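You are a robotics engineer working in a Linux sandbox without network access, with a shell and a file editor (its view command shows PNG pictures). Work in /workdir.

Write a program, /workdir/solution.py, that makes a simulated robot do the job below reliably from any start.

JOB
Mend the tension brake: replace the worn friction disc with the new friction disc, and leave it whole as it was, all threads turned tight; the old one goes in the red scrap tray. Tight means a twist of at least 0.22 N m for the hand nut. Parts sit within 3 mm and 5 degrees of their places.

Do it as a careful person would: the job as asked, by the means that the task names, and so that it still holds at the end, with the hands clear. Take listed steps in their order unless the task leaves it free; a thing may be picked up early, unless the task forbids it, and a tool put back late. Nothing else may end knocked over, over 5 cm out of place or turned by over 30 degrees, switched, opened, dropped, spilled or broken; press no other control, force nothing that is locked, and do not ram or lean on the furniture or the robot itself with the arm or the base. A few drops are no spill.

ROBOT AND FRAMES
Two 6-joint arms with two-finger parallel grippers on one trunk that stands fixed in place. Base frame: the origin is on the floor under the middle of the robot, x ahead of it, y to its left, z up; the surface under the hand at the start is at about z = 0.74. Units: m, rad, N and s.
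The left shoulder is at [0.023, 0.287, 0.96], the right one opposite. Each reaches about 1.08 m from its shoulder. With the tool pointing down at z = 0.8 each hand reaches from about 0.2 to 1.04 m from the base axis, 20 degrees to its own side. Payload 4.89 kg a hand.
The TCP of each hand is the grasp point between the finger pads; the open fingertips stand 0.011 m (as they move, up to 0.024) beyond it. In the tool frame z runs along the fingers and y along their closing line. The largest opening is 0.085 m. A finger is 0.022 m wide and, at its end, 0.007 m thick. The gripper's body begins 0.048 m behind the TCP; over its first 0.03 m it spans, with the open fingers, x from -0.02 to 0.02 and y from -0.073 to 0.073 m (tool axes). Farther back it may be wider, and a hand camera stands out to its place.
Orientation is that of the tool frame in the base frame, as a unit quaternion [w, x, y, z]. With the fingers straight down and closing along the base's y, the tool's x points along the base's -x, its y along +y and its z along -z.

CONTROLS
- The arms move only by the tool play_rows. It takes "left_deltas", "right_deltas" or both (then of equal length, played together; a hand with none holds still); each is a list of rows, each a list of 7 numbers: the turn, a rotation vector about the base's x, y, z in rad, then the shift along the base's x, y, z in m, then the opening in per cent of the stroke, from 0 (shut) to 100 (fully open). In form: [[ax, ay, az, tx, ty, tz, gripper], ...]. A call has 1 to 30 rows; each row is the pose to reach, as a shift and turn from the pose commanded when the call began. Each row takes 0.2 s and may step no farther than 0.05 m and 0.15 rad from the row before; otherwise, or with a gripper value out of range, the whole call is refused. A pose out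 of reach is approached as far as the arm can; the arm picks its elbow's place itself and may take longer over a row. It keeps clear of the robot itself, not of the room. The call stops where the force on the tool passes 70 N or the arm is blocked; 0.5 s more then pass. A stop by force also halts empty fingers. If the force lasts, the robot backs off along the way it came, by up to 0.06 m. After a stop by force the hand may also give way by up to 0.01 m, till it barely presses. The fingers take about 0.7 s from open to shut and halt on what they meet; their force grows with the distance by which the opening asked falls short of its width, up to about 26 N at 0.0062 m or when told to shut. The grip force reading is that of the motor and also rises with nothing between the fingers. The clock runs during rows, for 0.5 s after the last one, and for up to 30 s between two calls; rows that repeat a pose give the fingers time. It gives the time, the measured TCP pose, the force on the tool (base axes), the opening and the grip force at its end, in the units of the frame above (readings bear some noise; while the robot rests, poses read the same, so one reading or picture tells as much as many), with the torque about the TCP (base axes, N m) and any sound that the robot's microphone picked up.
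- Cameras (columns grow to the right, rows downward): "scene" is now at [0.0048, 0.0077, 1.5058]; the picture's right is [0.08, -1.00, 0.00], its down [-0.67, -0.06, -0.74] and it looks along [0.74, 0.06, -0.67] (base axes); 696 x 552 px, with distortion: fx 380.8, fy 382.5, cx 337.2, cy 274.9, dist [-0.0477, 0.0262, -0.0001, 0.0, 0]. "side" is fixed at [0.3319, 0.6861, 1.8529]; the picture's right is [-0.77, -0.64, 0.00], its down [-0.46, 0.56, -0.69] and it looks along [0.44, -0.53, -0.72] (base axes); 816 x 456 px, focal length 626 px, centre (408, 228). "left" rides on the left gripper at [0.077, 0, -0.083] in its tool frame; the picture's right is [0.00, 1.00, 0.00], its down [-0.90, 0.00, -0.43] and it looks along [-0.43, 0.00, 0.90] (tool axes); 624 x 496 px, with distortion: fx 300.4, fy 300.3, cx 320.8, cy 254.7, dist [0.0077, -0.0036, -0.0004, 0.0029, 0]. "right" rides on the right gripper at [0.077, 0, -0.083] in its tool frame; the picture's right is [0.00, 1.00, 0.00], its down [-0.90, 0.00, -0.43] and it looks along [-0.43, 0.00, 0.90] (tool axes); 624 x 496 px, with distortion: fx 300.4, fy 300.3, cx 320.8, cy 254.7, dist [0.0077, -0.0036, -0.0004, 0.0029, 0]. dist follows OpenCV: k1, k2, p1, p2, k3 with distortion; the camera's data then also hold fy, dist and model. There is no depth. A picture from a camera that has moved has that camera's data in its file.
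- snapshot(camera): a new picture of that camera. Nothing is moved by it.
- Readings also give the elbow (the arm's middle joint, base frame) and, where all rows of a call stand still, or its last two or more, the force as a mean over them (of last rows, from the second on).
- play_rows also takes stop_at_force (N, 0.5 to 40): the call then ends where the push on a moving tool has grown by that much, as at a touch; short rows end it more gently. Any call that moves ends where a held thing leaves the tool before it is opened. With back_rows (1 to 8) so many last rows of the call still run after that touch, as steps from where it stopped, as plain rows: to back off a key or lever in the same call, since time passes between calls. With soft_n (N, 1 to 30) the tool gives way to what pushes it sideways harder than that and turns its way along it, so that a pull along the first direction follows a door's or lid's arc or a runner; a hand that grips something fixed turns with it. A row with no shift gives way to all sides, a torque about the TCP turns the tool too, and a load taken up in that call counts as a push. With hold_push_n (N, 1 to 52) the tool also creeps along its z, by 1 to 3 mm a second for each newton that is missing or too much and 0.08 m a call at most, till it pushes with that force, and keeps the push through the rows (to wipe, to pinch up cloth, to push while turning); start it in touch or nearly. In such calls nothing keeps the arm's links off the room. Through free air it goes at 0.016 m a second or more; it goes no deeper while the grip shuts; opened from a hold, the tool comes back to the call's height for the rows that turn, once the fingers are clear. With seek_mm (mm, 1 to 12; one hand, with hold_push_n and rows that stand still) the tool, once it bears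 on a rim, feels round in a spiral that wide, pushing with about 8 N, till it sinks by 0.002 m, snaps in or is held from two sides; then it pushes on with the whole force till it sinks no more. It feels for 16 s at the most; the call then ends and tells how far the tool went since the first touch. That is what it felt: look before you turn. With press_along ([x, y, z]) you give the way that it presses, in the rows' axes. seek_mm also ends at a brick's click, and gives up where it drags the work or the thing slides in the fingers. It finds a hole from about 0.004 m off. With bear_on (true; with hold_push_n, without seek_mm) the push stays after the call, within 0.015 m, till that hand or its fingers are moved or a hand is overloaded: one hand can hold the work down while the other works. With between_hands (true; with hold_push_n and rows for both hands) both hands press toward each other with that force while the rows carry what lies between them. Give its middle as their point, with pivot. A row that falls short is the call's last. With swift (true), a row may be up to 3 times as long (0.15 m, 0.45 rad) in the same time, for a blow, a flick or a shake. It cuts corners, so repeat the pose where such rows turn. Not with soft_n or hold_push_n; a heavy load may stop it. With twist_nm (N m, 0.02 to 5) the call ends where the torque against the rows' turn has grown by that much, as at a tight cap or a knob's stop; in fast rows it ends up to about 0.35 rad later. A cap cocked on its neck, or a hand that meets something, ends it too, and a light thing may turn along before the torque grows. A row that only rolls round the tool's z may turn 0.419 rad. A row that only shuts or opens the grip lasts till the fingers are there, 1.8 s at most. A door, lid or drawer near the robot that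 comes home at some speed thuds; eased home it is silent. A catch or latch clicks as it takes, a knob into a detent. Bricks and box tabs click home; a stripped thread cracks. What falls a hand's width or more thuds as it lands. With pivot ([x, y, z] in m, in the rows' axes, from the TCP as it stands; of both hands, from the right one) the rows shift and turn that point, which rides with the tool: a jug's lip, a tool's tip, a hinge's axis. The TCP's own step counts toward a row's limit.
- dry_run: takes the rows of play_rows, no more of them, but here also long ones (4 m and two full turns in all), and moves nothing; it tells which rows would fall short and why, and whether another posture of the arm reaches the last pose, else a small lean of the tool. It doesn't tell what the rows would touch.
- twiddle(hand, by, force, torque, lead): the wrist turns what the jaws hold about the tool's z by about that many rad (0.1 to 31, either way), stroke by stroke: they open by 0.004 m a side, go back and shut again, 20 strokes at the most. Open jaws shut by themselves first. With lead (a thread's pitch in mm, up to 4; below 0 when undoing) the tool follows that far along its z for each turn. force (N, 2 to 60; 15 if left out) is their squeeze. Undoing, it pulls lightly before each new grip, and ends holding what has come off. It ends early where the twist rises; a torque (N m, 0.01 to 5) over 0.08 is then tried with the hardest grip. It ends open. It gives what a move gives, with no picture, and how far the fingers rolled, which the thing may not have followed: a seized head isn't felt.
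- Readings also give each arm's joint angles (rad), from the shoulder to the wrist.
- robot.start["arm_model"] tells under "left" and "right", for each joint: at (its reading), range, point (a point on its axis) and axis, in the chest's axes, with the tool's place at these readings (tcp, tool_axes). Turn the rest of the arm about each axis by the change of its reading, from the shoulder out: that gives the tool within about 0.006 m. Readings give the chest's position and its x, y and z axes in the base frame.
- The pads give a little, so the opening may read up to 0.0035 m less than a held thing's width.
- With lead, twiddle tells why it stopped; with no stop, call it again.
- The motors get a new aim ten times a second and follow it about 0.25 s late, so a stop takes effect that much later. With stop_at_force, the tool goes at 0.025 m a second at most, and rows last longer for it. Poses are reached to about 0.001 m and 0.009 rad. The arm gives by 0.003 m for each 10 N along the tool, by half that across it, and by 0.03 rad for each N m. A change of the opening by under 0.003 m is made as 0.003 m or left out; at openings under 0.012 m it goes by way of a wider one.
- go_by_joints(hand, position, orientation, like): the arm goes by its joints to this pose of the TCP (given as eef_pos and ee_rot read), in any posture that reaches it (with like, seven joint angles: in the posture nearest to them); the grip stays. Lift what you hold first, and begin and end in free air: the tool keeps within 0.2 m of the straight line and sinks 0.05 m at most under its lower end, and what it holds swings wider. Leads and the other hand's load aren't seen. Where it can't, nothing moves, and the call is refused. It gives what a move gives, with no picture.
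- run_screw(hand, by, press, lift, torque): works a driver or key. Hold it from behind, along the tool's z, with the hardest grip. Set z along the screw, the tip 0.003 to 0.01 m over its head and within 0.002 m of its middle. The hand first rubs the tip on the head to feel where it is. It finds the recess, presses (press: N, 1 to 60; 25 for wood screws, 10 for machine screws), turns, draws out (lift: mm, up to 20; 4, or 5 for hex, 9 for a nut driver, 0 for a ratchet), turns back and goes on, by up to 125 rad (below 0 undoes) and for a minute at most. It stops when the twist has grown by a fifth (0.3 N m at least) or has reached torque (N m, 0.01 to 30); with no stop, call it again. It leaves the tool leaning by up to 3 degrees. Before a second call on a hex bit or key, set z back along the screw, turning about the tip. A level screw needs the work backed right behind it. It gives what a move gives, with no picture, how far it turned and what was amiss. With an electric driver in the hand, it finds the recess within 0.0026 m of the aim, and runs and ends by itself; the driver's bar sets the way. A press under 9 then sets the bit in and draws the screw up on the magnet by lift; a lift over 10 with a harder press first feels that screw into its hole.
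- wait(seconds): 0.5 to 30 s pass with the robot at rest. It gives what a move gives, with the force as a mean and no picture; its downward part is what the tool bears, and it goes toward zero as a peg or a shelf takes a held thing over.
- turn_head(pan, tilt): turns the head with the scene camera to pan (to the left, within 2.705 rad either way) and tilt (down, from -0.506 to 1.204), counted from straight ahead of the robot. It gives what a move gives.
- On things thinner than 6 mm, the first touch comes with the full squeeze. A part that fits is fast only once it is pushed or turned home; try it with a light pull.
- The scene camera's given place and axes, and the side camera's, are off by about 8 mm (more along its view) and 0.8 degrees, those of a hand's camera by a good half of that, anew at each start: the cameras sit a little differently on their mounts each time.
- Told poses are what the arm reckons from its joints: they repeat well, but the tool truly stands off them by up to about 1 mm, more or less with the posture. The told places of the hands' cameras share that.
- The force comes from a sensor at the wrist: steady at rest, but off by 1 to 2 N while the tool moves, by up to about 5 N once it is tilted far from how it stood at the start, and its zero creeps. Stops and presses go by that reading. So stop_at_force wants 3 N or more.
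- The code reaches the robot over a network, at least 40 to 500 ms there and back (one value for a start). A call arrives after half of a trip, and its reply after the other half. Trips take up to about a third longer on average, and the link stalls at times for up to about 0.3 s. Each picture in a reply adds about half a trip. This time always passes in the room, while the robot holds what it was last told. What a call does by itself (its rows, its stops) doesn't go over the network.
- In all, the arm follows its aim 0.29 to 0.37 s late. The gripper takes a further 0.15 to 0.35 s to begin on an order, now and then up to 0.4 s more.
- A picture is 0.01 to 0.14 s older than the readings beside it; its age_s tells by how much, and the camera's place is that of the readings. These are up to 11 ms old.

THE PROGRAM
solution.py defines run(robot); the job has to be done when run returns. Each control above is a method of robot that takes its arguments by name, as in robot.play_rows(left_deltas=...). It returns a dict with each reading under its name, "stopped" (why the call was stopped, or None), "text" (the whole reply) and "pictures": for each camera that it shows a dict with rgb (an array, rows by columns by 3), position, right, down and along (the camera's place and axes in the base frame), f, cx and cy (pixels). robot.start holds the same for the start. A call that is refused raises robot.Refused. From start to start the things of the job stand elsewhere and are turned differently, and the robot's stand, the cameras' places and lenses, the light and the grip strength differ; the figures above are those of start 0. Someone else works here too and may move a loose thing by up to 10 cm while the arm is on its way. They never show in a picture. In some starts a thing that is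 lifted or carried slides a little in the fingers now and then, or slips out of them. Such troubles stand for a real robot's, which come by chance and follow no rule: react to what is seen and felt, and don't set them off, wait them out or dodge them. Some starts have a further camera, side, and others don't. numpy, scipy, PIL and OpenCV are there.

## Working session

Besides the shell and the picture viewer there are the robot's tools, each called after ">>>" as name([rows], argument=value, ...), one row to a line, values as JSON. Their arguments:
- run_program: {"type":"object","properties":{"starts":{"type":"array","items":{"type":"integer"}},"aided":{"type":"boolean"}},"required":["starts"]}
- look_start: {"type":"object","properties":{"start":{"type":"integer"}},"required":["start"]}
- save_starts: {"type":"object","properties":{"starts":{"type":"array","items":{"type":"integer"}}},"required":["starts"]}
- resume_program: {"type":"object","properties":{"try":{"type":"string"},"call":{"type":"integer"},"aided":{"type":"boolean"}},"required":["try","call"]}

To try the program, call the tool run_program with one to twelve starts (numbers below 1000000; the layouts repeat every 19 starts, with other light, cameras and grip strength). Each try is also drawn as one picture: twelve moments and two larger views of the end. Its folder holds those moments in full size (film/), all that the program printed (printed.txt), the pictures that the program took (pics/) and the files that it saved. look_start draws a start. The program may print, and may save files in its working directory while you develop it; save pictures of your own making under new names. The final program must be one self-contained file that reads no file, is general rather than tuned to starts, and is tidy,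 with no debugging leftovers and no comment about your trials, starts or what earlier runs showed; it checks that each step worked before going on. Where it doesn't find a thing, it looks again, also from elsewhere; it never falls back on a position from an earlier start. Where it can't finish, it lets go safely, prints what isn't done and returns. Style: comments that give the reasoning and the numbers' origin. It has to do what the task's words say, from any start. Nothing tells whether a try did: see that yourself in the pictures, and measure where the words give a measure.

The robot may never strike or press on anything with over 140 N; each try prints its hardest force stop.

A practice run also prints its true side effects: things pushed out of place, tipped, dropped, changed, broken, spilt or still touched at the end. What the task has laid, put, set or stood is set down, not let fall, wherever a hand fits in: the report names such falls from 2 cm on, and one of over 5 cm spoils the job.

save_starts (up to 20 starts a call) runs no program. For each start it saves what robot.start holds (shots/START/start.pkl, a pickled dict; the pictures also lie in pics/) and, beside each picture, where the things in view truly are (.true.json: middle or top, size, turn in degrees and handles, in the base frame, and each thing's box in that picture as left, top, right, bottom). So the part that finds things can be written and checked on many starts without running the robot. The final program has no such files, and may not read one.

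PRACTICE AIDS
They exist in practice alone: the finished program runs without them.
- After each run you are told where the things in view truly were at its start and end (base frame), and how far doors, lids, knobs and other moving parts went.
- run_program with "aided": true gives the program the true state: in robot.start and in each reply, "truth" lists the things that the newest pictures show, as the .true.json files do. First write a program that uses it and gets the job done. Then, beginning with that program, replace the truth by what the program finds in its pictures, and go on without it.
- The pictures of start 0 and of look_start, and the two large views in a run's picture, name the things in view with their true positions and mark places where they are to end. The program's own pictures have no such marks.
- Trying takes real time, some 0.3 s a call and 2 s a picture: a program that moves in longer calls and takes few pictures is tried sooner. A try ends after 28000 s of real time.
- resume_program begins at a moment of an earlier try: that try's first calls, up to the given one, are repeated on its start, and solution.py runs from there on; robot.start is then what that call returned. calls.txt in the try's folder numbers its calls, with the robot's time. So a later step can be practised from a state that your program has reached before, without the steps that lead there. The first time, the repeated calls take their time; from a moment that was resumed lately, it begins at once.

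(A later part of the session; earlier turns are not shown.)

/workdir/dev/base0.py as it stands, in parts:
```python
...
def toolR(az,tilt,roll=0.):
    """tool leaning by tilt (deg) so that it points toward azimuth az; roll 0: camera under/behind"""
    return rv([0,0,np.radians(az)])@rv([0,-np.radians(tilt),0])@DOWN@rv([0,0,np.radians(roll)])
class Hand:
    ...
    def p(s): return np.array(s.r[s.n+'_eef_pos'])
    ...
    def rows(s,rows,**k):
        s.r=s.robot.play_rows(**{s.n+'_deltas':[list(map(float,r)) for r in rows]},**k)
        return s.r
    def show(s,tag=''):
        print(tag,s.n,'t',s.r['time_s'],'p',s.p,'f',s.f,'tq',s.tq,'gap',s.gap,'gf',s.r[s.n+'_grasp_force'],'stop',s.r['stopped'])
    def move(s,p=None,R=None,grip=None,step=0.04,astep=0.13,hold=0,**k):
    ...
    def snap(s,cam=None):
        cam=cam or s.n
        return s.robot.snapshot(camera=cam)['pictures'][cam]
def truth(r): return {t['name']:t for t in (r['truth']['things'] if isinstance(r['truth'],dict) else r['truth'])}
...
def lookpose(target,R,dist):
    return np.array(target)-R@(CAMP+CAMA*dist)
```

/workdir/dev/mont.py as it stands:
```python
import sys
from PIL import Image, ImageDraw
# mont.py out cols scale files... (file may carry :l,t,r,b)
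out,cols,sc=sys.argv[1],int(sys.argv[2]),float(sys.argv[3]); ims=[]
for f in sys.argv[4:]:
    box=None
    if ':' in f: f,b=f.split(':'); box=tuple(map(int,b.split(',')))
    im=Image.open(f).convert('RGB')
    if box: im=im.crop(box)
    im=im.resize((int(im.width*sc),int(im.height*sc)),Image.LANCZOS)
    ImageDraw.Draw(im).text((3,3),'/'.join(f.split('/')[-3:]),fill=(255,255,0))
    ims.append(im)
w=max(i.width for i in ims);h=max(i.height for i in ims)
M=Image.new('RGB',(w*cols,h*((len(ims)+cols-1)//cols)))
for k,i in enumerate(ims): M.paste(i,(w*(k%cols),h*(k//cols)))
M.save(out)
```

```bash
cd /workdir; cut -c1-420 runs/003_start8/printed.txt | grep -v 'spring\|collar' | head -20; cat runs/003_start8/calls.txt | tr '\n' ';'; ls runs/003_start8/pics
```

```text
 left t 5.5 p [0.7799 0.15   0.9049] f [ 0.  -0.3  0. ] tq [0.05 0.03 0.01] gap 0.0592 gf 0.0 stop None
 left t 7.6 p [0.7799 0.1505 0.9051] f [-0.4  3.9  0.2] tq [-0.49  0.1   0.09] gap 0.0413 gf 44.5 stop None
   T hand nut [0.78, 0.15, 0.889] [0.041, 0.041, 0.022] -90.0 0 [0.878, 0.9]
['time_s: 46.9', 'left_eef_pos: [0.7804, 0.1502, 0.9075]', 'left_ee_rot: [0.003, 0.004, 1.0, 0.007]', 'left_contact_force: [-0.2, 0.0, -0.2]', 'left_mean force: [-0.06, -0.12, -0.06]', 'left_wrist_torque: [-0.01, -0.01, -0.02]', 'left_finger_gap: 0.0612', 'left_grasp_force: 0.1', 'left_joint angles: [0.188, 0.738, 0.0, 1.159, 1.899, 1.585, 0.18]', 'left_elbow: [0.3389, 0.36, 1.2749]', 'fingers rolled: -6.283', 'strok
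   T hand nut [0.78, 0.15, 0.891] [0.041, 0.041, 0.022] -90.0 0 [0.88, 0.902]
['time_s: 87.2', 'left_eef_pos: [0.7802, 0.1505, 0.909]', 'left_ee_rot: [0.001, 0.002, 1.0, 0.004]', 'left_contact_force: [0.0, -0.4, 0.1]', 'left_mean force: [0.0, -0.25, 0.08]', 'left_wrist_torque: [0.06, 0.02, -0.01]', 'left_finger_gap: 0.0612', 'left_grasp_force: 0.1', 'left_joint angles: [0.185, 0.737, 0.0, 1.155, 1.892, 1.58, 0.182]', 'left_elbow: [0.3389, 0.36, 1.2749]', 'fingers rolled: -6.283', 'strokes: 4']
   T hand nut [0.78, 0.15, 0.892] [0.041, 0.041, 0.022] -90.0 0 [0.881, 0.903]
['time_s: 128.2', 'left_eef_pos: [0.7804, 0.1506, 0.9111]', 'left_ee_rot: [-0.002, 0.002, 1.0, 0.005]', 'left_contact_force: [0.0, -0.2, -0.1]', 'left_mean force: [-0.12, -0.09, 0.06]', 'left_wrist_torque: [0.03, 0.02, 0.01]', 'left_finger_gap: 0.0612', 'left_grasp_force: 0.0', 'left_joint angles: [0.187, 0.738, 0.0, 1.145, 1.88, 1.58, 0.182]', 'left_elbow: [0.3401, 0.36, 1.2739]', 'fingers rolled: -6.283', 'strokes:
   T hand nut [0.78, 0.15, 0.894] [0.041, 0.041, 0.022] -90.0 0 [0.883, 0.905]
['time_s: 170.2', 'left_eef_pos: [0.7803, 0.1504, 0.9133]', 'left_ee_rot: [-0.002, 0.002, 1.0, 0.004]', 'left_contact_force: [0.2, -0.3, 0.6]', 'left_mean force: [0.09, -0.34, 0.41]', 'left_wrist_torque: [0.04, 0.05, 0.0]', 'left_finger_gap: 0.0612', 'left_grasp_force: 0.1', 'left_joint angles: [0.185, 0.737, 0.0, 1.143, 1.874, 1.58, 0.18]', 'left_elbow: [0.339, 0.36, 1.2751]', 'fingers rolled: -6.283', 'strokes: 4']
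   T hand nut [0.78, 0.15, 0.896] [0.041, 0.041, 0.022] -90.0 0 [0.885, 0.907]
['time_s: 211.0', 'left_eef_pos: [0.7802, 0.1507, 0.9157]', 'left_ee_rot: [-0.003, 0.003, 1.0, 0.002]', 'left_contact_force: [0.2, 0.0, -0.1]', 'left_mean force: [0.29, -0.11, -0.03]', 'left_wrist_torque: [0.0, 0.04, -0.01]', 'left_finger_gap: 0.0612', 'left_grasp_force: 0.2', 'left_joint angles: [0.183, 0.735, 0.0, 1.138, 1.866, 1.574, 0.178]', 'left_elbow: [0.3391, 0.361, 1.275]', 'fingers rolled: -6.283', 'strokes
   T hand nut [0.78, 0.15, 0.898] [0.041, 0.041, 0.022] -90.0 0 [0.887, 0.909]
['time_s: 235.4', 'left_eef_pos: [0.7805, 0.1503, 0.922]', 'left_ee_rot: [0.001, 0.939, -0.344, -0.004]', 'left_contact_force: [0.0, 0.1, -1.1]', 'left_wrist_torque: [-0.01, 0.03, -0.03]', 'left_finger_gap: 0.0413', 'left_grasp_force: 45.2', 'left_joint angles: [0.183, 0.731, 0.0, 1.129, 1.852, 1.569, 2.62]', 'left_elbow: [0.3381, 0.362, 1.2762]', 'fingers rolled: -5.585', 'strokes: 3', 'stopped: it has come off its 
   T hand nut [0.78, 0.15, 0.903] [0.041, 0.041, 0.022] -130.0 1 [0.892, 0.915]
1 2.7 s play_rows;2 4.2 s play_rows;3 5.5 s play_rows;4 5.5 s snapshot;5 7.6 s play_rows;6 7.7 s snapshot;7 46.9 s twiddle;8 46.9 s snapshot;9 87.2 s twiddle;10 87.3 s snapshot;11 128.2 s twiddle;12 128.3 s snapshot;13 170.2 s twiddle;14 170.2 s snapshot;15 211.0 s twiddle;16 211.0 s snapshot;17 235.4 s twiddle;18 235.5 s snapshot;000_left.json
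000_left.png
000_right.json
000_right.png
000_scene.json
000_scene.png
000_side.json
000_side.png
005_left.json
005_left.png
007_left.json
007_left.png
010_left.json
010_left.png
013_left.json
013_left.png
016_left.json
016_left.png
019_left.json
019_left.png
022_left.json
022_left.png
025_left.json
025_left.png
```

```bash
cd /workdir; cat >> dev/base0.py <<'E'
def pt(r,*names):
    T=truth(r)
    for n in T:
        if not names or any(k in n for k in names): print('   T',n,T[n].get('centre'),T[n].get('size'),T[n].get('yaw'),T[n].get('tilt'),T[n].get('foot_top_z'))
def tipz(g): return 0.011+np.sqrt(0.0575**2-(0.037-(0.085-g)/2)**2)-0.044
def pc(g): return min(100,g/0.085*100)
def go(H,p,R=None,**k):
    H.move(p,R,**k); return H.move(p,R,hold=1)
E
cat > dev/e3.py <<'E'
def run(robot):
    L=Hand(robot,'left'); L.grip=0; Q=Hand(robot,'right')
    c=np.array([0.78,0.15,0])
    Rq=toolR(60,50); Q.move(lookpose([0.78,0.15,0.85],Rq,0.22),Rq); Q.show()
    L.move(L.p+[0,0,0.03]); go(L,L.p,toolR(0,0)); L.show(); L.snap(); Q.snap()
    def put(xy,z,g):
        go(L,[*xy,L.p[2]]); go(L,[*xy,z+0.01]); L.snap(); L.move([*xy,z-0.005],stop_at_force=4,step=0.002); L.show('put')
        L.move(grip=pc(g),hold=3); L.move([*xy,0.94]); L.snap(); pt(L.r)
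    put([0.62,0.30],0.74+0.027,0.06)
    for xy,d,foot,up,az in [([0.62,0.22],0.034,0.867,0.002,0),([0.62,0.14],0.022,0.835,0.010,0),([0.62,0.05],0.034,0.819,0.010,0)]:
        z=foot+up+tipz(d)
        go(L,[0.78,0.15,0.95],toolR(az,0),grip=pc(d+0.02)); L.snap(); Q.snap()
        go(L,[0.78,0.15,z]); L.show('at'); L.move(grip=0,hold=3); L.show('gripped'); L.snap(); Q.snap()
        L.move([0.78,0.15,z+0.9-foot],stop_at_force=8,step=0.004); L.show('lifted'); L.snap(); Q.snap(); pt(L.r,'collar','spring','plate')
        put(xy,z-foot+0.74,d+0.02)
    go(L,[0.78,0.15,0.95],toolR(0,0),grip=100); L.snap(); Q.snap()
E
cat dev/base0.py dev/e3.py > solution.py
```

```text
(no output)
```

>>> resume_program(try="003_start8", call=17, aided=true)

```text
start 8: the program ran to its end; ended at 328 s after 82 calls; force stops 5, the hardest at 109 N; side effects: none; picture: runs/004_start8/film.png
truly, at the start (base frame, m): new friction disc middle [0.755, 0.324, 0.766], turned -5.0 degrees; brake drum middle [0.78, 0.15, 0.804], turned -90.0 degrees; pressure plate middle [0.78, 0.126, 0.827], turned -90.0 degrees; brake spring middle [0.78, 0.15, 0.851], turned -90.0 degrees; thrust collar middle [0.78, 0.15, 0.872], turned -90.0 degrees; hand nut middle [0.78, 0.15, 0.889], turned -90.0 degrees; red scrap tray top [0.87, -0.15, 0.745], turned -90.0 degrees
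truly, at the end (base frame, m): new friction disc middle [0.755, 0.324, 0.766], turned -5.0 degrees; brake drum middle [0.78, 0.15, 0.804], turned -90.0 degrees; pressure plate middle [0.654, 0.04, 0.748], turned -52.0 degrees; brake spring middle [0.621, 0.139, 0.756], turned -90.0 degrees; thrust collar middle [0.62, 0.22, 0.745], turned -90.0 degrees; hand nut middle [0.62, 0.3, 0.751], turned 90.0 degrees; worn friction disc middle [0.78, 0.15, 0.784], turned -90.0 degrees; red scrap tray top [0.87, -0.15, 0.745], turned -90.0 degrees; disc peg middle [0.755, 0.324, 0.758], turned -95.0 degrees; scrap tray middle [0.87, -0.15, 0.757], turned -90.0 degrees; leaflet middle [1.069, 0.185, 0.873], turned -88.0 degrees
on the row's line, as far along as the tool got
   T new friction disc [0.755, 0.324, 0.766] [0.056, 0.056, 0.009] -5.0 0 [0.762, 0.771]
   T brake drum [0.78, 0.15, 0.804] [0.084, 0.084, 0.03] -90.0 0 [0.789, 0.819]
   T pressure plate [0.78, 0.126, 0.827] [0.098, 0.05, 0.016] -90.0 0 [0.819, 0.835]
   T brake spring [0.621, 0.139, 0.756] [0.022, 0.022, 0.032] -90.0 0 [0.74, 0.772]
   T thrust collar [0.62, 0.22, 0.745] [0.034, 0.034, 0.011] -90.0 0 [0.74, 0.751]
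   T hand nut [0.62, 0.3, 0.751] [0.041, 0.041, 0.022] 90.0 0 [0.74, 0.762]
   T red scrap tray None [0.138, 0.108] -90.0 None None
   T disc peg [0.755, 0.324, 0.758] [0.07, 0.07, 0.036] -95.0 0 [0.74, 0.776]
   T scrap tray [0.87, -0.15, 0.757] [0.15, 0.12, 0.035] -90.0 0 [0.74, 0.775]
   T leaflet [1.069, 0.185, 0.873] [0.42, 0.193, 0.265] -88.0 0 [0.74, 1.005]
at left t 306.6 p [0.7808 0.1495 0.8518] f [ 0.2  0.4 -0.1] tq [-0.04  0.04  0.  ] gap 0.054 gf 0.0 stop None
gripped left t 308.5 p [0.7809 0.15   0.8518] f [0.6 2.5 0.3] tq [0.01 0.07 0.01] gap 0.03 gf 45.0 stop None
lifted left t 313.7 p [0.7791 0.1501 0.9335] f [ 0.7  0.4 -2.6] tq [-0.01  0.11 -0.03] gap 0.03 gf 45.1 stop None
   T pressure plate [0.779, 0.126, 0.909] [0.098, 0.05, 0.016] -90.0 1 [0.9, 0.917]
   T brake spring [0.621, 0.139, 0.756] [0.022, 0.022, 0.032] -90.0 0 [0.74, 0.772]
   T thrust collar [0.62, 0.22, 0.745] [0.034, 0.034, 0.011] -90.0 0 [0.74, 0.751]
put left t 320.7 p [0.6492 0.0599 0.851 ] f [ 4.8  1.7 -0.2] tq [-0.13  0.26  0.02] gap 0.0296 gf 44.5 stop stopped in row 4 (left hand): the force on the tool changed by as much as was asked (hand on the other arm); the commanded pose now lies on the row's line, as far along as the tool got
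   T new friction disc [0.755, 0.324, 0.766] [0.056, 0.056, 0.009] -5.0 0 [0.762, 0.771]
   T brake drum [0.78, 0.15, 0.804] [0.084, 0.084, 0.03] -90.0 0 [0.789, 0.819]
   T pressure plate [0.654, 0.04, 0.748] [0.098, 0.05, 0.016] -52.0 0 [0.74, 0.756]
   T brake spring [0.621, 0.139, 0.756] [0.022, 0.022, 0.032] -90.0 0 [0.74, 0.772]
   T thrust collar [0.62, 0.22, 0.745] [0.034, 0.034, 0.011] -90.0 0 [0.74, 0.751]
   T hand nut [0.62, 0.3, 0.751] [0.041, 0.041, 0.022] 90.0 0 [0.74, 0.762]
   T red scrap tray None [0.138, 0.108] -90.0 None None
   T scrap tray [0.87, -0.15, 0.757] [0.15, 0.12, 0.035] -90.0 0 [0.74, 0.775]
   T disc peg [0.755, 0.324, 0.758] [0.07, 0.07, 0.036] -95.0 0 [0.74, 0.776]
   T leaflet [1.069, 0.185, 0.873] [0.42, 0.193, 0.265] -88.0 0 [0.74, 1.005]
```

```bash
cd /workdir; cut -c1-300 runs/004_start8/printed.txt | grep -v '   T'; ls runs/004_start8/pics | grep png | tr '\n' ' '; cat runs/004_start8/calls.txt | tr '\n' ';'
```

```text
 right t 238.3 p [0.7296 0.0636 0.9113] f [0.8 0.  3.2] tq [-0.33  0.29  0.07] gap 0.0853 gf 0.0 stop None
 left t 244.7 p [0.7808 0.1506 0.952 ] f [ 0.4 -0.3 -0.6] tq [0.06 0.06 0.  ] gap 0.0413 gf 44.8 stop None
put left t 252.8 p [0.6202 0.2999 0.7701] f [0.5 0.  0.4] tq [0.02 0.06 0.01] gap 0.0413 gf 45.1 stop stopped in row 6 (left hand): the force on the tool changed by as much as was asked; the commanded pose now lies on the row's line, as far along as the tool got
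at left t 261.7 p [0.7799 0.1494 0.8923] f [ 0.  -0.4  0.1] tq [ 0.08  0.02 -0.02] gap 0.054 gf 0.1 stop None
gripped left t 263.6 p [0.7799 0.15   0.8923] f [0.  2.4 0.2] tq [ 0.11  0.01 -0.02] gap 0.034 gf 44.9 stop None
lifted left t 266.3 p [0.7809 0.1496 0.9251] f [ 0.5 -0.4 -1. ] tq [ 0.07  0.09 -0.01] gap 0.034 gf 44.5 stop None
put left t 274.1 p [0.62   0.2206 0.7654] f [ 0.2 -0.5  0.7] tq [ 0.06  0.04 -0.02] gap 0.034 gf 45.0 stop stopped in row 8 (left hand): the force on the tool changed by as much as was asked; the commanded pose now lies on the row's line, as far along as the tool got
at left t 283.4 p [0.7799 0.1505 0.8686] f [ 0.4 -0.3  0.3] tq [0.06 0.05 0.02] gap 0.042 gf 0.0 stop None
gripped left t 285.5 p [0.7799 0.1505 0.8687] f [ 0.4 -0.4  0.2] tq [0.07 0.06 0.02] gap 0.022 gf 45.3 stop None
lifted left t 289.7 p [0.7805 0.1501 0.9342] f [ 0.6  0.1 -0.8] tq [0.  0.1 0. ] gap 0.022 gf 44.4 stop None
put left t 297.6 p [0.6203 0.1396 0.7739] f [ 0.4 -0.2  0.5] tq [ 0.04  0.05 -0.01] gap 0.022 gf 45.1 stop stopped in row 8 (left hand): the force on the tool changed by as much as was asked; the commanded pose now lies on the row's line, as far along as the tool got
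at left t 306.6 p [0.7808 0.1495 0.8518] f [ 0.2  0.4 -0.1] tq [-0.04  0.04  0.  ] gap 0.054 gf 0.0 stop None
gripped left t 308.5 p [0.7809 0.15   0.8518] f [0.6 2.5 0.3] tq [0.01 0.07 0.01] gap 0.03 gf 45.0 stop None
lifted left t 313.7 p [0.7791 0.1501 0.9335] f [ 0.7  0.4 -2.6] tq [-0.01  0.11 -0.03] gap 0.03 gf 45.1 stop None
put left t 320.7 p [0.6492 0.0599 0.851 ] f [ 4.8  1.7 -0.2] tq [-0.13  0.26  0.02] gap 0.0296 gf 44.5 stop stopped in row 4 (left hand): the force on the tool changed by as much as was asked (hand on the other arm); the commanded pose now lies on the row's line, as far along as the tool got
030_left.png 031_right.png 037_left.png 041_left.png 044_left.png 045_right.png 050_left.png 051_right.png 053_left.png 054_right.png 059_left.png 064_left.png 067_left.png 068_right.png 072_left.png 073_right.png 075_left.png 076_right.png 082_left.png 086_left.png 089_left.png 090_right.png 095_left.png 096_right.png 098_left.png 099_right.png 104_left.png 108_left.png 112_left.png 113_right.png 1 2.7 s play_rows;2 4.2 s play_rows;3 5.5 s play_rows;4 5.5 s snapshot;5 7.6 s play_rows;6 7.7 s snapshot;7 46.9 s twiddle;8 46.9 s snapshot;9 87.2 s twiddle;10 87.3 s snapshot;11 128.2 s twiddle;12 128.3 s snapshot;13 170.2 s twiddle;14 170.2 s snapshot;15 211.0 s twiddle;16 211.0 s snapshot;17 235.4 s twiddle;18 238.3 s play_rows;19 239.2 s play_rows;20 243.7 s play_rows;21 244.7 s play_rows;22 244.8 s snapshot;23 244.9 s snapshot;24 247.0 s play_rows;25 248.0 s play_rows;26 249.7 s play_rows;27 250.8 s play_rows;28 250.8 s snapshot;29 252.8 s play_rows;30 254.6 s play_rows;31 256.3 s play_rows;32 256.4 s snapshot;33 258.3 s play_rows;34 259.3 s play_rows;35 259.4 s snapshot;36 259.5 s snapshot;37 260.6 s play_rows;38 261.7 s play_rows;39 263.6 s play_rows;40 263.6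 s snapshot;41 263.8 s snapshot;42 266.3 s play_rows;43 266.3 s snapshot;44 266.4 s snapshot;45 268.2 s play_rows;46 269.2 s play_rows;47 270.7 s play_rows;48 271.8 s play_rows;49 271.8 s snapshot;50 274.1 s play_rows;51 276.2 s play_rows;52 277.9 s play_rows;53 277.9 s snapshot;54 279.8 s play_rows;55 280.9 s play_rows;56 280.9 s snapshot;57 281.0 s snapshot;58 282.3 s play_rows;59 283.4 s play_rows;60 285.5 s play_rows;61 285.5 s snapshot;62 285.6 s snapshot;63 289.7 s play_rows;64 289.8 s snapshot;65 289.9 s snapshot;66 291.6 s play_rows;67 292.7 s play_rows;68 294.2 s play_rows;69 295.2 s play_rows;70 295.3 s snapshot;71 297.6 s play_rows;72 299.4 s play_rows;73 301.1 s play_rows;74 301.2 s snapshot;75 302.9 s play_rows;76 303.9 s play_rows;77 304.0 s snapshot;78 304.1 s snapshot;79 305.6 s play_rows;80 306.6 s play_rows;81 308.5 s play_rows;82 308.6 s snapshot;83 308.7 s snapshot;84 313.7 s play_rows;85 313.8 s snapshot;86 313.9 s snapshot;87 315.5 s play_rows;88 316.6 s play_rows;89 318.0 s play_rows;90 319.2 s play_rows;91 319.3 s snapshot;92 320.7 s play_rows;93 323.1 s play_rows;94 324.4 s play_rows;95 324.5 s snapshot;96 326.7 s play_rows;97 327.8 s play_rows;98 327.9 s snapshot;99 328.0 s snapshot;
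```

```bash
cd /workdir; P=runs/004_start8/pics; B=170,130,470,430; python3 dev/mont.py v/a.png 3 2 $P/030_left.png:$B $P/031_right.png:$B $P/044_left.png:$B $P/053_left.png:$B $P/075_left.png:$B $P/076_right.png:$B $P/098_left.png:$B $P/099_right.png:$B $P/112_left.png:$B
```

```text
(no output)
```

View /workdir/v/a.png

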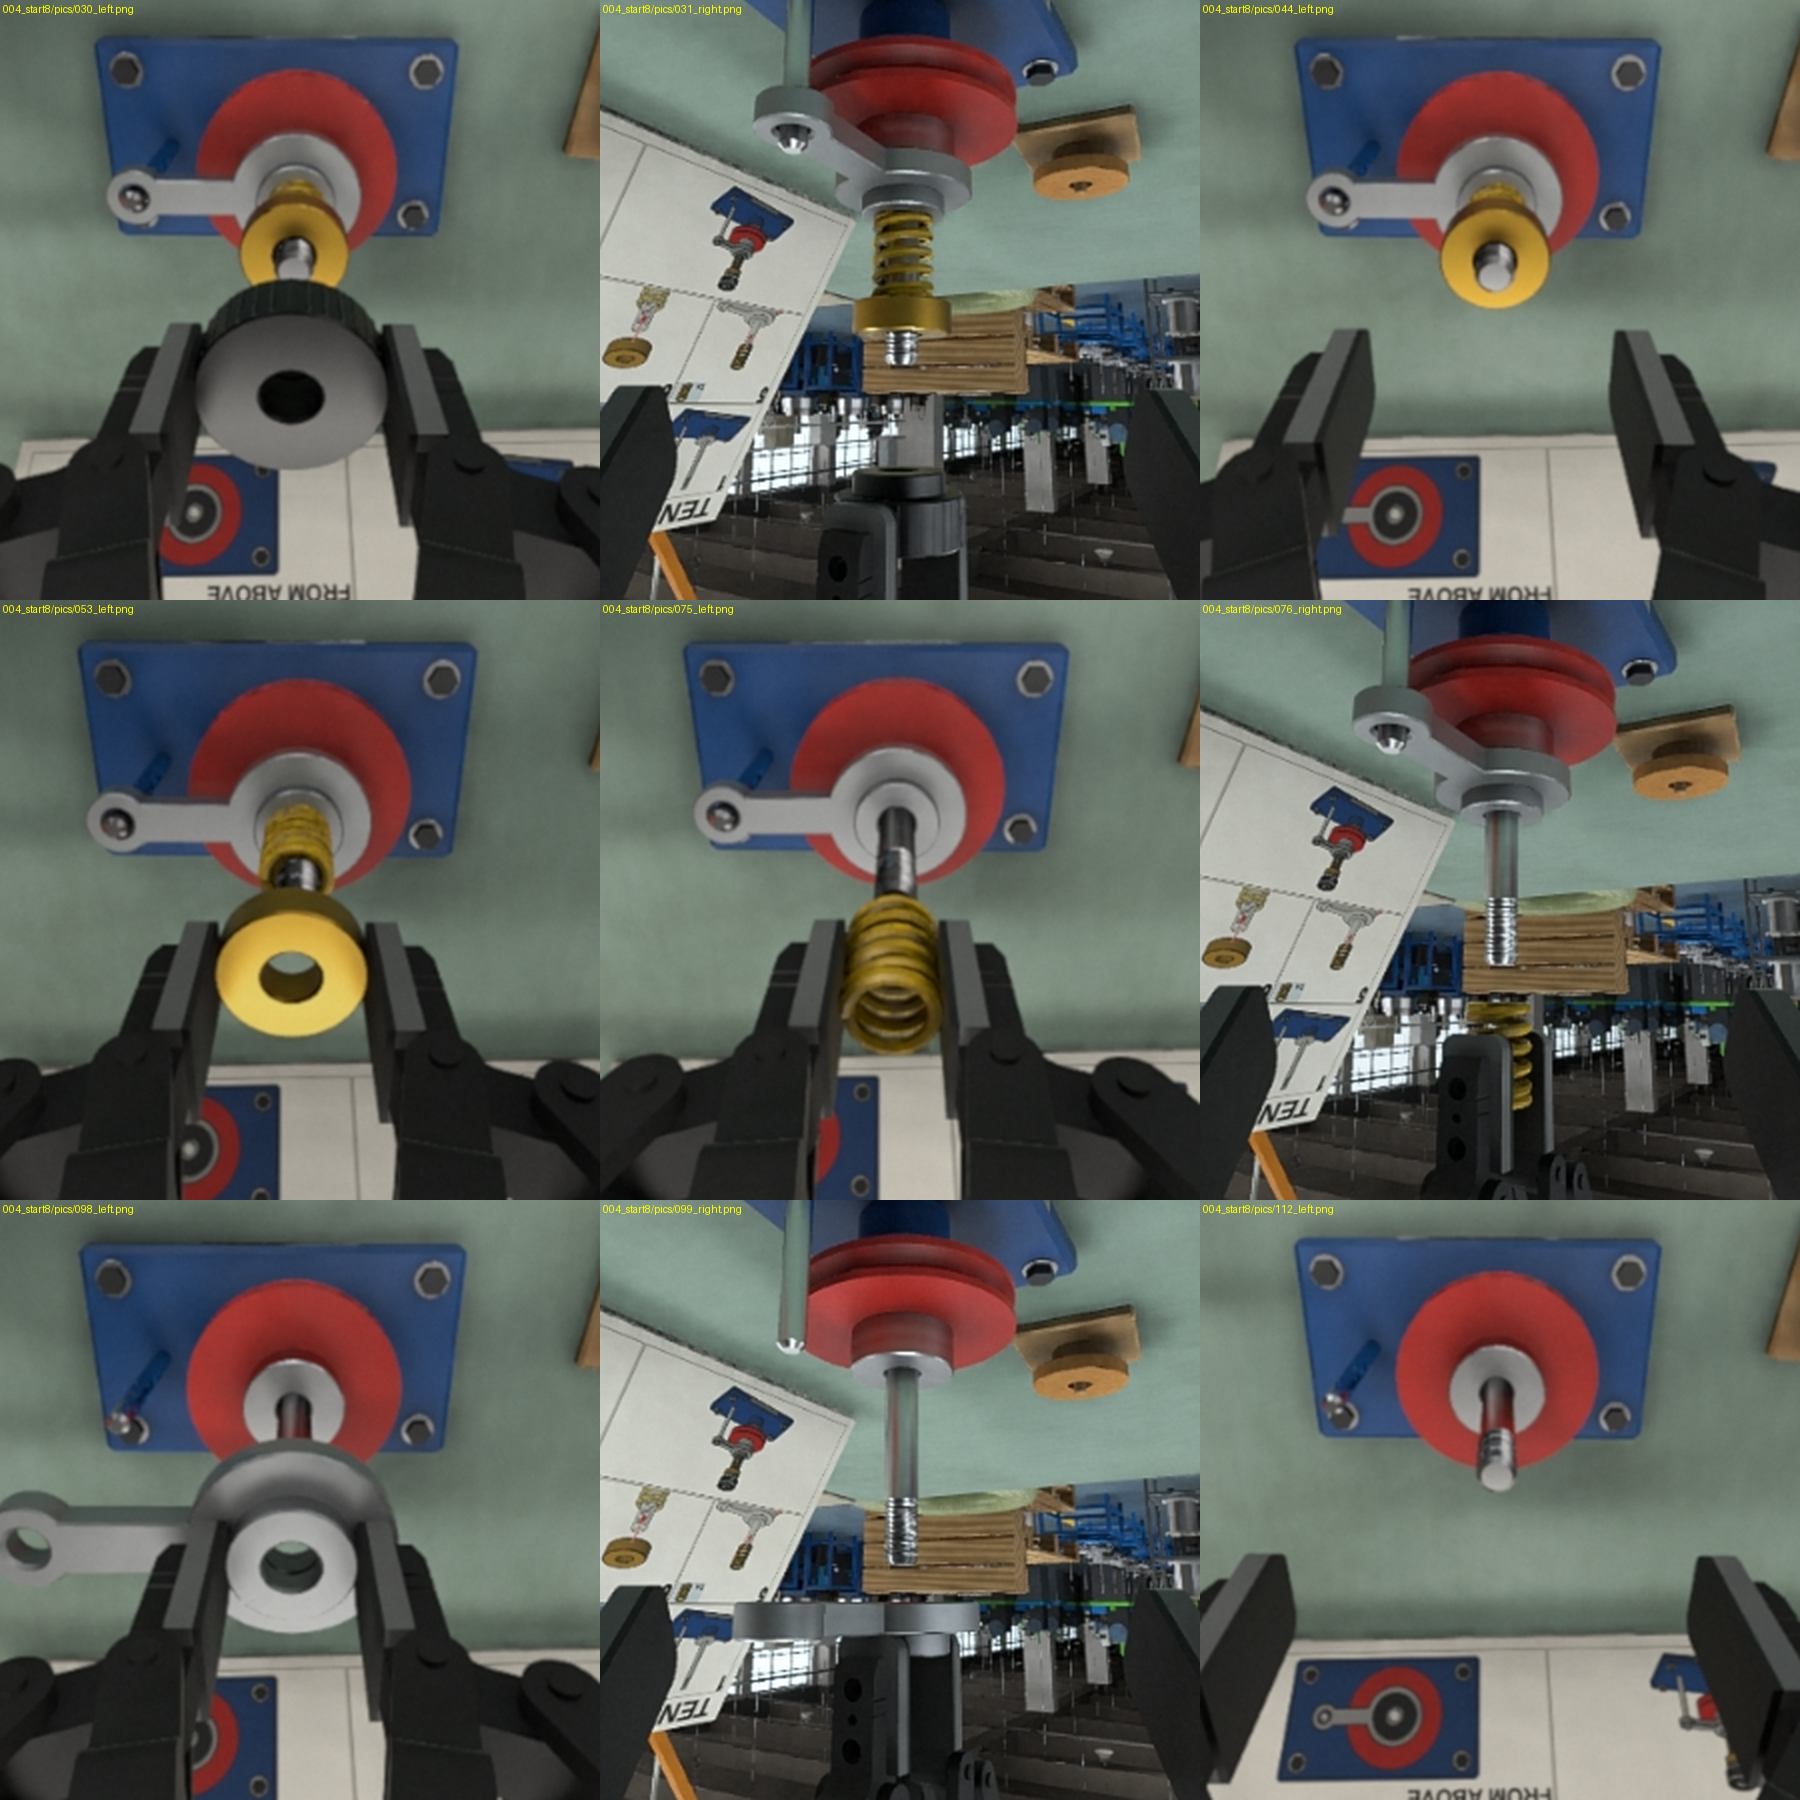

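```bash
cd /workdir; cat > dev/e4.py <<'E'
def run(robot):
    L=Hand(robot,'left'); L.grip=0; Q=Hand(robot,'right')
    Rq=toolR(80,50); Q.move(Q.p+[0,-0.05,0.05]); Q.move(lookpose([0.78,0.15,0.84],Rq,0.30),Rq); Q.show()
    def put(xy,z,g):
        go(L,[*xy,L.p[2]]); go(L,[*xy,z+0.01]); L.snap(); L.move([*xy,z-0.005],stop_at_force=4,step=0.002); L.show('put')
        L.move(grip=pc(g),hold=3); L.snap(); L.move([*xy,0.94]); L.snap(); pt(L.r,'plate','drum','friction')
    put([0.52,0.28],0.74+0.033,0.05)
    R=toolR(0,40)
    def tcp(pt_,x0,z0): return np.array(pt_)-R@np.array([x0,0,z0])
    for xy,d,foot,gz,z0 in [([0.63,0.42],0.034,0.789,0.814,0.012),([0.70,0.53],0.056,0.78,0.784,0.008)]:
        p=tcp([0.78,0.15,gz],0.005,z0 if d>0.05 else 0.015)
        go(L,p+[-0.05,0,0.12],R,grip=pc(d+0.02)); L.snap(); 
        go(L,p-0.05*R[:,2]); L.snap(); Q.snap()
        L.move(p,stop_at_force=6,step=0.005); go(L,p); L.show('at'); L.snap(); L.move(grip=0,hold=3); L.show('gripped'); L.snap(); Q.snap()
        L.move(p+[0,0,0.9-foot],stop_at_force=8,step=0.005); L.show('lifted'); L.snap(); Q.snap(); pt(L.r,'drum','worn')
        put(xy,p[2]-foot+0.74+(0.006 if d>0.05 else 0),d+0.02)
    go(L,[0.70,0.15,0.95],toolR(0,20),grip=100); L.snap(); Q.snap()
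    go(L,[0.60,0.25,0.92],toolR(0,0),grip=100); L.snap()
    go(L,[0.60,0.45,0.92],toolR(0,0),grip=100); L.snap()
    go(L,[0.45,0.5,1.1],toolR(0,0),grip=100); robot.snapshot(camera='scene')
E
cat dev/base0.py dev/e4.py > solution.py
```

```text
(no output)
```

>>> resume_program(try="004_start8", call=86, aided=true)

```text
start 8: the program ran to its end; ended at 408 s after 79 calls; force stops 0; side effects: none; picture: runs/005_start8/film.png
truly, at the start (base frame, m): new friction disc middle [0.755, 0.324, 0.766], turned -5.0 degrees; brake drum middle [0.78, 0.15, 0.804], turned -90.0 degrees; pressure plate middle [0.78, 0.126, 0.827], turned -90.0 degrees; brake spring middle [0.78, 0.15, 0.851], turned -90.0 degrees; thrust collar middle [0.78, 0.15, 0.872], turned -90.0 degrees; hand nut middle [0.78, 0.15, 0.889], turned -90.0 degrees; red scrap tray top [0.87, -0.15, 0.745], turned -90.0 degrees
truly, at the end (base frame, m): new friction disc middle [0.755, 0.324, 0.766], turned -5.0 degrees; brake drum middle [0.637, 0.419, 0.755], turned -91.0 degrees; pressure plate middle [0.519, 0.257, 0.748], turned -90.0 degrees; brake spring middle [0.621, 0.139, 0.756], turned -90.0 degrees; thrust collar middle [0.62, 0.22, 0.745], turned -90.0 degrees; hand nut middle [0.62, 0.3, 0.751], turned 90.0 degrees; worn friction disc middle [0.702, 0.529, 0.744], turned -91.0 degrees; red scrap tray top [0.87, -0.15, 0.745], turned -90.0 degrees; scrap tray middle [0.87, -0.15, 0.757], turned -90.0 degrees; leaflet middle [1.069, 0.185, 0.873], turned -88.0 degrees; disc peg middle [0.755, 0.324, 0.758], turned -95.0 degrees
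as the tool got
   T new friction disc [0.755, 0.324, 0.766] [0.056, 0.056, 0.009] -5.0 0 [0.762, 0.771]
   T brake drum [0.78, 0.15, 0.804] [0.084, 0.084, 0.03] -90.0 0 [0.789, 0.819]
   T pressure plate [0.519, 0.257, 0.748] [0.098, 0.05, 0.016] -90.0 0 [0.74, 0.756]
at left t 340.4 p [0.7738 0.1488 0.8289] f [1.3 0.6 0.6] tq [-0.05  0.15 -0.04] gap 0.0545 gf 0.0 stop None
gripped left t 342.4 p [0.7738 0.1501 0.829 ] f [0.3 3.1 0.7] tq [-0.01  0.12  0.03] gap 0.038 gf 45.3 stop None
lifted left t 347.9 p [0.7747 0.1488 0.9397] f [ 0.9  0.6 -2.5] tq [-0.05  0.11 -0.04] gap 0.038 gf 44.8 stop None
   T brake drum [0.781, 0.148, 0.915] [0.084, 0.084, 0.03] -91.0 0 [0.899, 0.93]
   T worn friction disc [0.78, 0.15, 0.784] [0.056, 0.056, 0.009] -90.0 0 [0.78, 0.789]
put left t 356.5 p [0.6299 0.4201 0.7804] f [ 0.9  0.4 -2.2] tq [-0.01  0.13 -0.02] gap 0.038 gf 44.9 stop stopped in row 8 (left hand): the force on the tool changed by as much as was asked; the commanded pose now lies on the row's line, as far along as the tool got
   T new friction disc [0.755, 0.324, 0.766] [0.056, 0.056, 0.009] -5.0 0 [0.762, 0.771]
   T brake drum [0.637, 0.419, 0.755] [0.084, 0.084, 0.03] -91.0 0 [0.74, 0.77]
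   T pressure plate [0.519, 0.257, 0.748] [0.098, 0.05, 0.016] -90.0 0 [0.74, 0.756]
   T worn friction disc [0.78, 0.15, 0.784] [0.056, 0.056, 0.009] -90.0 0 [0.78, 0.789]
at left t 372.7 p [0.7791 0.1503 0.7935] f [0.6 0.9 0.8] tq [-0.07  0.11 -0.05] gap 0.0765 gf 0.1 stop None
gripped left t 374.9 p [0.7789 0.1503 0.7937] f [1.1 0.3 0.7] tq [-0.02  0.16 -0.01] gap 0.0555 gf 44.7 stop None
lifted left t 380.6 p [0.7786 0.1495 0.9128] f [0.5 0.5 0.3] tq [-0.03  0.09 -0.02] gap 0.0555 gf 44.6 stop None
   T brake drum [0.637, 0.419, 0.755] [0.084, 0.084, 0.03] -91.0 0 [0.74, 0.77]
   T worn friction disc [0.78, 0.149, 0.904] [0.056, 0.056, 0.009] -91.0 0 [0.899, 0.908]
put left t 389.0 p [0.7005 0.5304 0.7623] f [0.8 0.5 1. ] tq [-0.01  0.11 -0.04] gap 0.0555 gf 44.2 stop stopped in row 6 (left hand): the force on the tool changed by as much as was asked; the commanded pose now lies on the row's line, as far along as the tool got
   T new friction disc [0.755, 0.324, 0.766] [0.056, 0.056, 0.009] -5.0 0 [0.762, 0.771]
   T brake drum [0.637, 0.419, 0.755] [0.084, 0.084, 0.03] -91.0 0 [0.74, 0.77]
   T pressure plate [0.519, 0.257, 0.748] [0.098, 0.05, 0.016] -90.0 0 [0.74, 0.756]
   T worn friction disc [0.702, 0.529, 0.744] [0.056, 0.056, 0.009] -91.0 0 [0.74, 0.749]
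```

```bash
cd /workdir; P=runs/005_start8/pics; ls $P | grep png | tr '\n' ' '; python3 dev/mont.py v/a.png 4 0.8 $(ls $P/*.png | sed -n 5,24p)
```

```text
101_right.png 108_left.png 112_left.png 114_left.png 117_left.png 120_left.png 121_right.png 125_left.png 127_left.png 128_right.png 131_left.png 132_right.png 137_left.png 140_left.png 142_left.png 145_left.png 149_left.png 150_right.png 154_left.png 156_left.png 157_right.png 159_left.png 160_right.png 166_left.png 169_left.png 171_left.png 174_left.png 175_right.png 178_left.png 181_left.png 185_scene.png 
```

View /workdir/v/a.png

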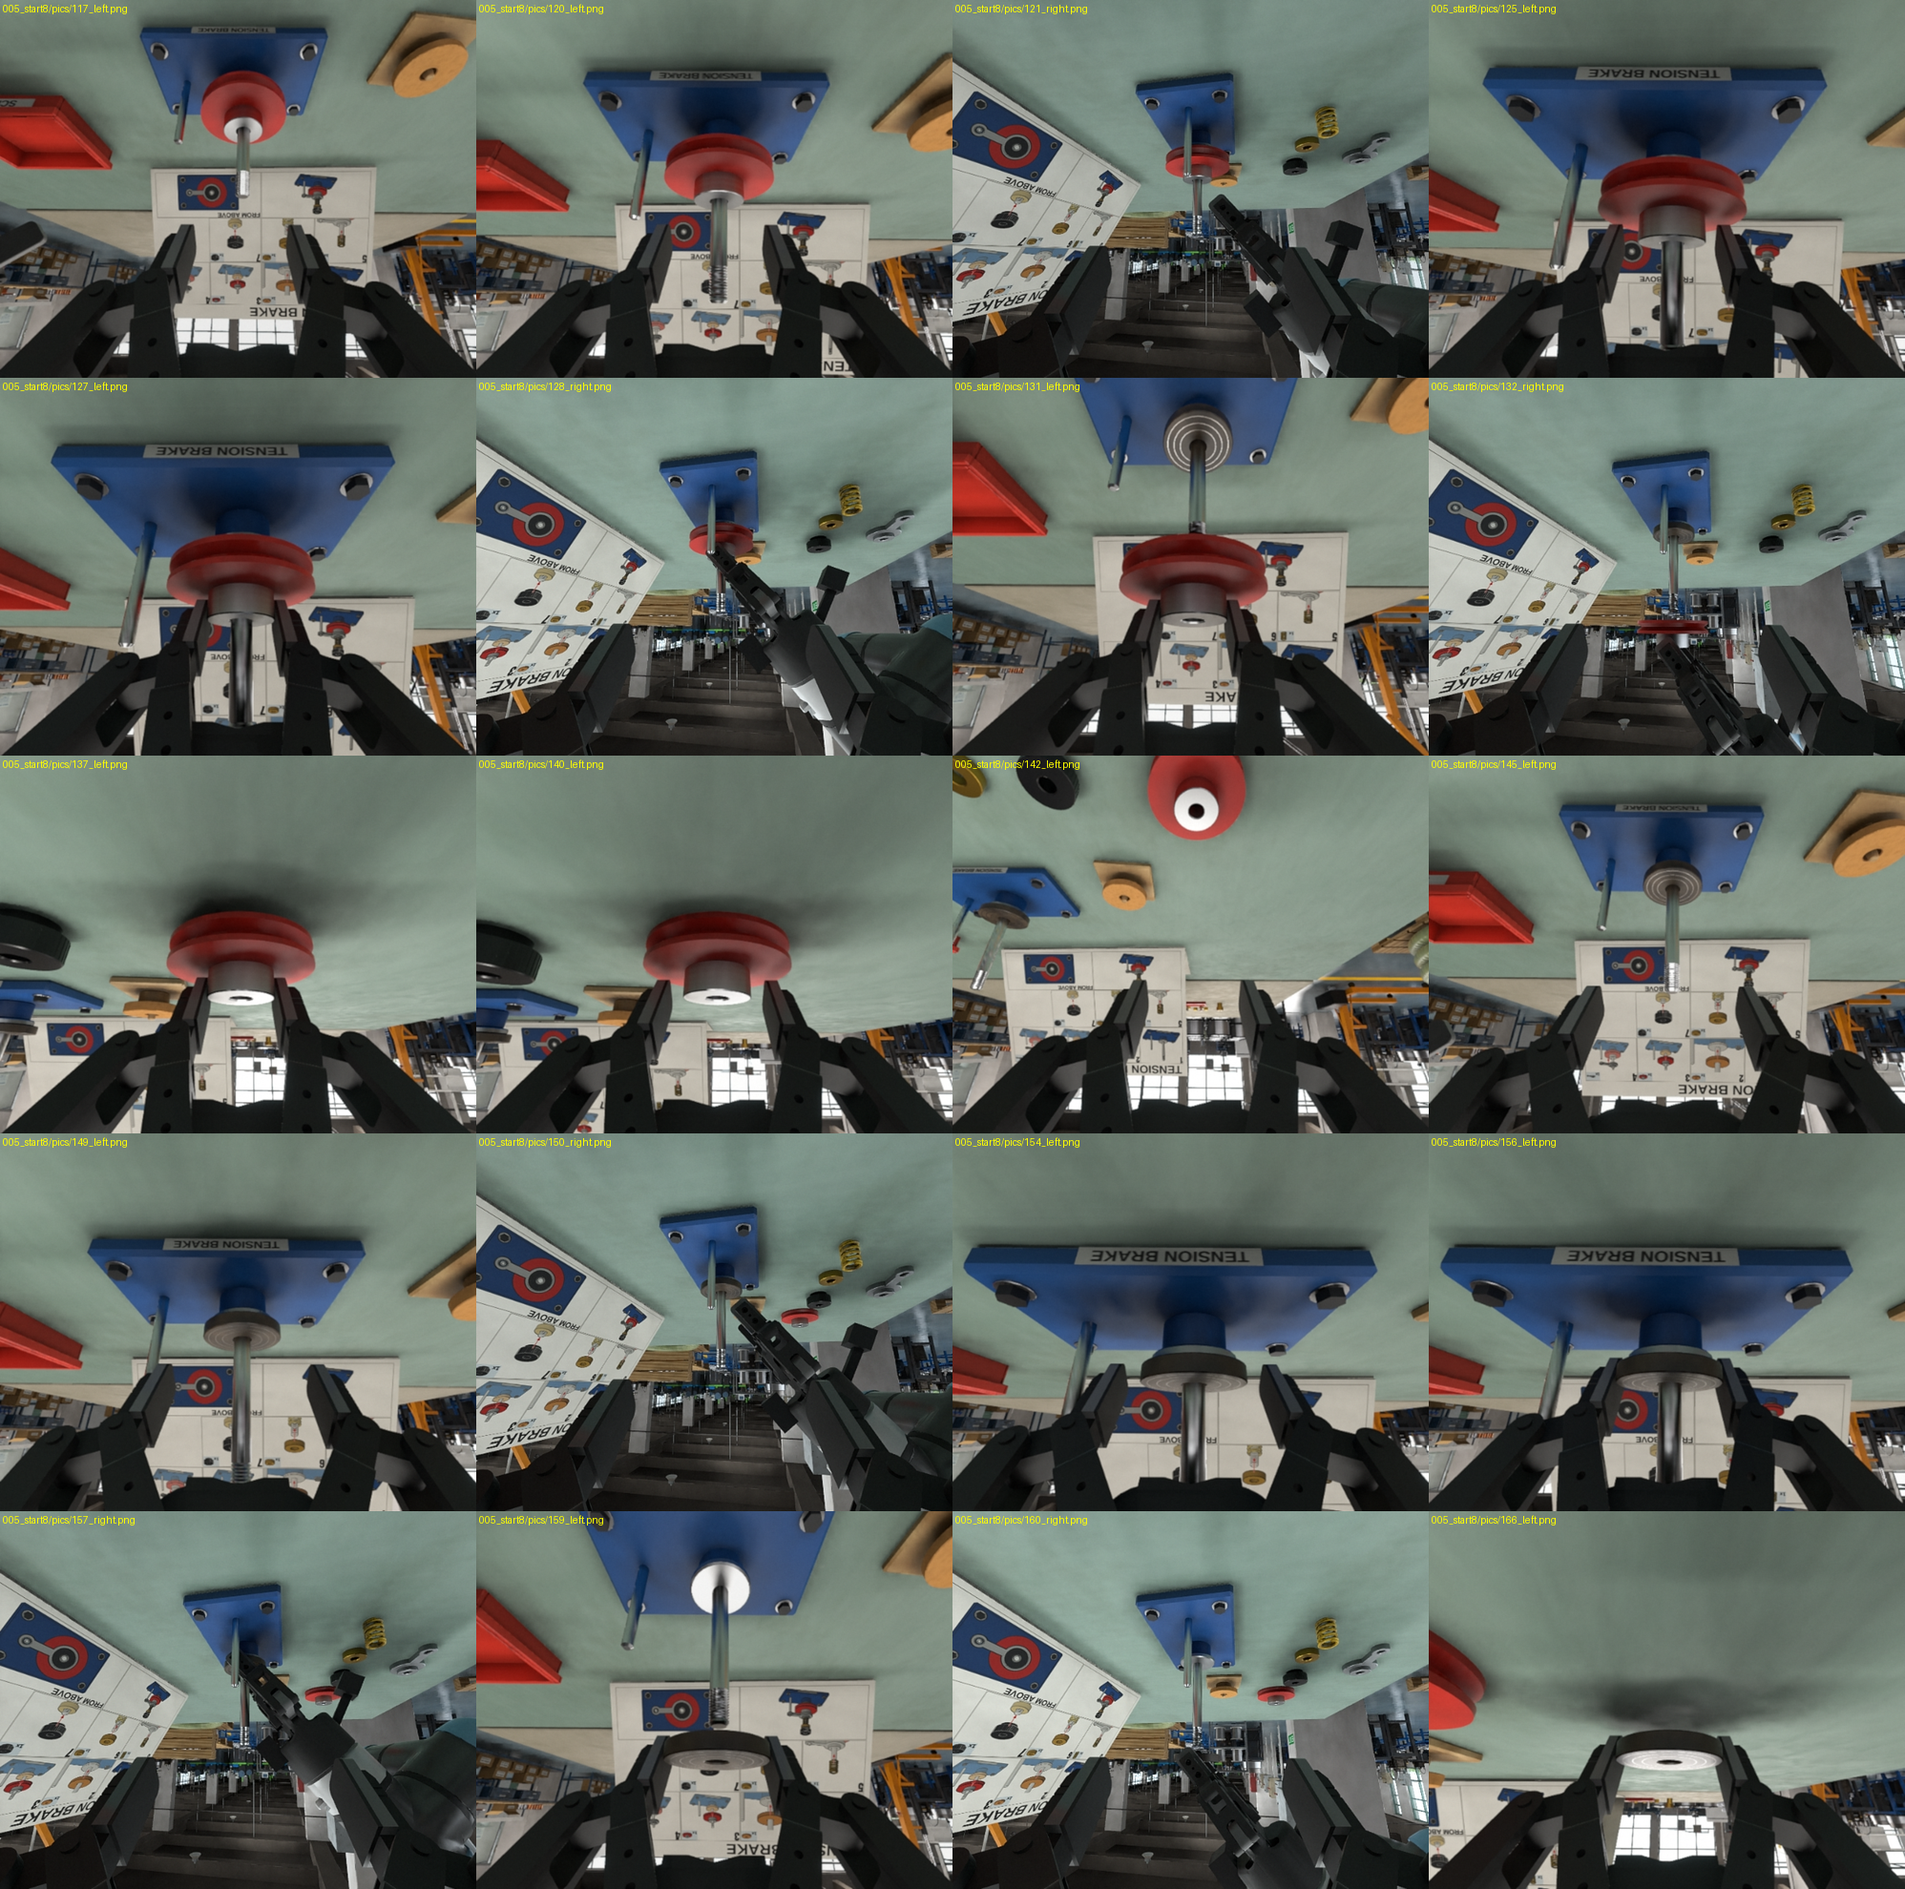

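```bash
cd /workdir; tail -3 runs/005_start8/calls.txt; cat > dev/e5.py <<'E'
def txt(r,h='left'):
    print('   ',[l for l in r['text'].split('\n') if not l.startswith(('right' if h=='left' else 'left','chest','head',h+'_joint',h+'_elbow'))])
def run(robot):
    L=Hand(robot,'left'); Q=Hand(robot,'right')
    R=toolR(0,40)
    c=np.array([0.78,0.15,0])
    def take(p,R,d):
        go(L,[p[0],p[1],0.90],R,grip=pc(d+0.02)); L.snap()
        go(L,p+[0,0,0.03]); go(L,p); L.move(grip=0,hold=3); L.show('gripped'); L.snap(); go(L,p+[0,0,0.165]); L.snap()
    def trial(p,offs,name):
        # p: pose with the part's foot 3 mm over the spindle's top
        for o in offs:
            q=p+[o[0],o[1],0]; go(L,q); L.show('  over'); L.move(q-[0,0,0.012],stop_at_force=5,step=0.002); L.show(f'off {o} dz {L.p[2]-q[2]:.4f}'); 
            r=robot.snapshot(camera='left'); pt(r,name); L.move(q+[0,0,0.002])
    off=-R@np.array([0.005,0,0.008])
    take(np.array([0.755,0.324,0.7665])+off,R,0.056)
    p=c+[0,0,0.891+0.0045]+off; go(L,p+[0,0,0.02]); pt(L.r,'new')
    trial(p,[(0.001,0),(0.0015,0),(0.002,0),(0.0025,0),(0.003,0),(0,0.002),(0,0.003)],'new')
    go(L,p+[0.0035,0,0])
    r=L.rows([[0,0,0,0,0,0,0]]*5,hold_push_n=8,seek_mm=6,press_along=[0,0,-1]); txt(r); pt(robot.snapshot(camera='left'),'new')
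    q=c+[0,0,0.7845]+off
    L.move([q[0],q[1],L.p[2]]); L.move(q-[0,0,0.003],stop_at_force=6,step=0.005); L.show('seated')
    L.move(grip=pc(0.075),hold=3); L.move(L.p-0.06*R[:,2]); pt(robot.snapshot(camera='left'),'new'); L.move(L.p+[0,0,0.1])
    off=-R@np.array([0.005,0,0.015])
    take(np.array([0.637,0.419,0.765])+off,R,0.038)
    p=c+[0,0,0.891+0.025]+off; go(L,p+[0,0,0.02]); pt(L.r,'drum')
    trial(p,[(0.0015,0),(0.0025,0),(0,0.002)],'drum')
    go(L,p); q=c+[0,0,0.814]+off; L.move(q-[0,0,0.003],stop_at_force=6,step=0.005); L.show('seated')
    L.move(grip=pc(0.06),hold=3); L.move(L.p-0.06*R[:,2]); pt(robot.snapshot(camera='left'),'drum'); L.move(L.p+[0,0,0.1])
    R=toolR(0,0)
    for xy,d,foot,up,name in [([0.519,0.281],0.030,0.819,0.010,'plate'),([0.621,0.139],0.022,0.835,0.010,'spring'),([0.62,0.22],0.034,0.867,0.002,'collar')]:
        h=up+tipz(d)
        take(np.array([*xy,0.74+h]),R,d)
        p=c+[0,0,0.891+h]; go(L,p+[0,0,0.02]); pt(L.r,name)
        trial(p,[(0.0015,0),(0.0025,0)],name)
        go(L,p); L.move(c+[0,0,foot+h-0.003],stop_at_force=6,step=0.005); L.show('seated')
        L.move(grip=pc(d+0.02),hold=3); L.move(c+[0,0,0.95]); pt(robot.snapshot(camera='left'),name)
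    h=0.007+tipz(0.041)
    take(np.array([0.62,0.3,0.74+h]),R,0.041)
    p=c+[0,0,0.891+h]; go(L,p+[0,0,0.02]); pt(L.r,'nut')
    trial(p,[(0.0015,0),(0.0025,0),(0,0)],'nut')
E
cat dev/base0.py dev/e5.py > solution.py
```

```text
163 406.7 s play_rows
164 407.8 s play_rows
165 407.8 s snapshot
```

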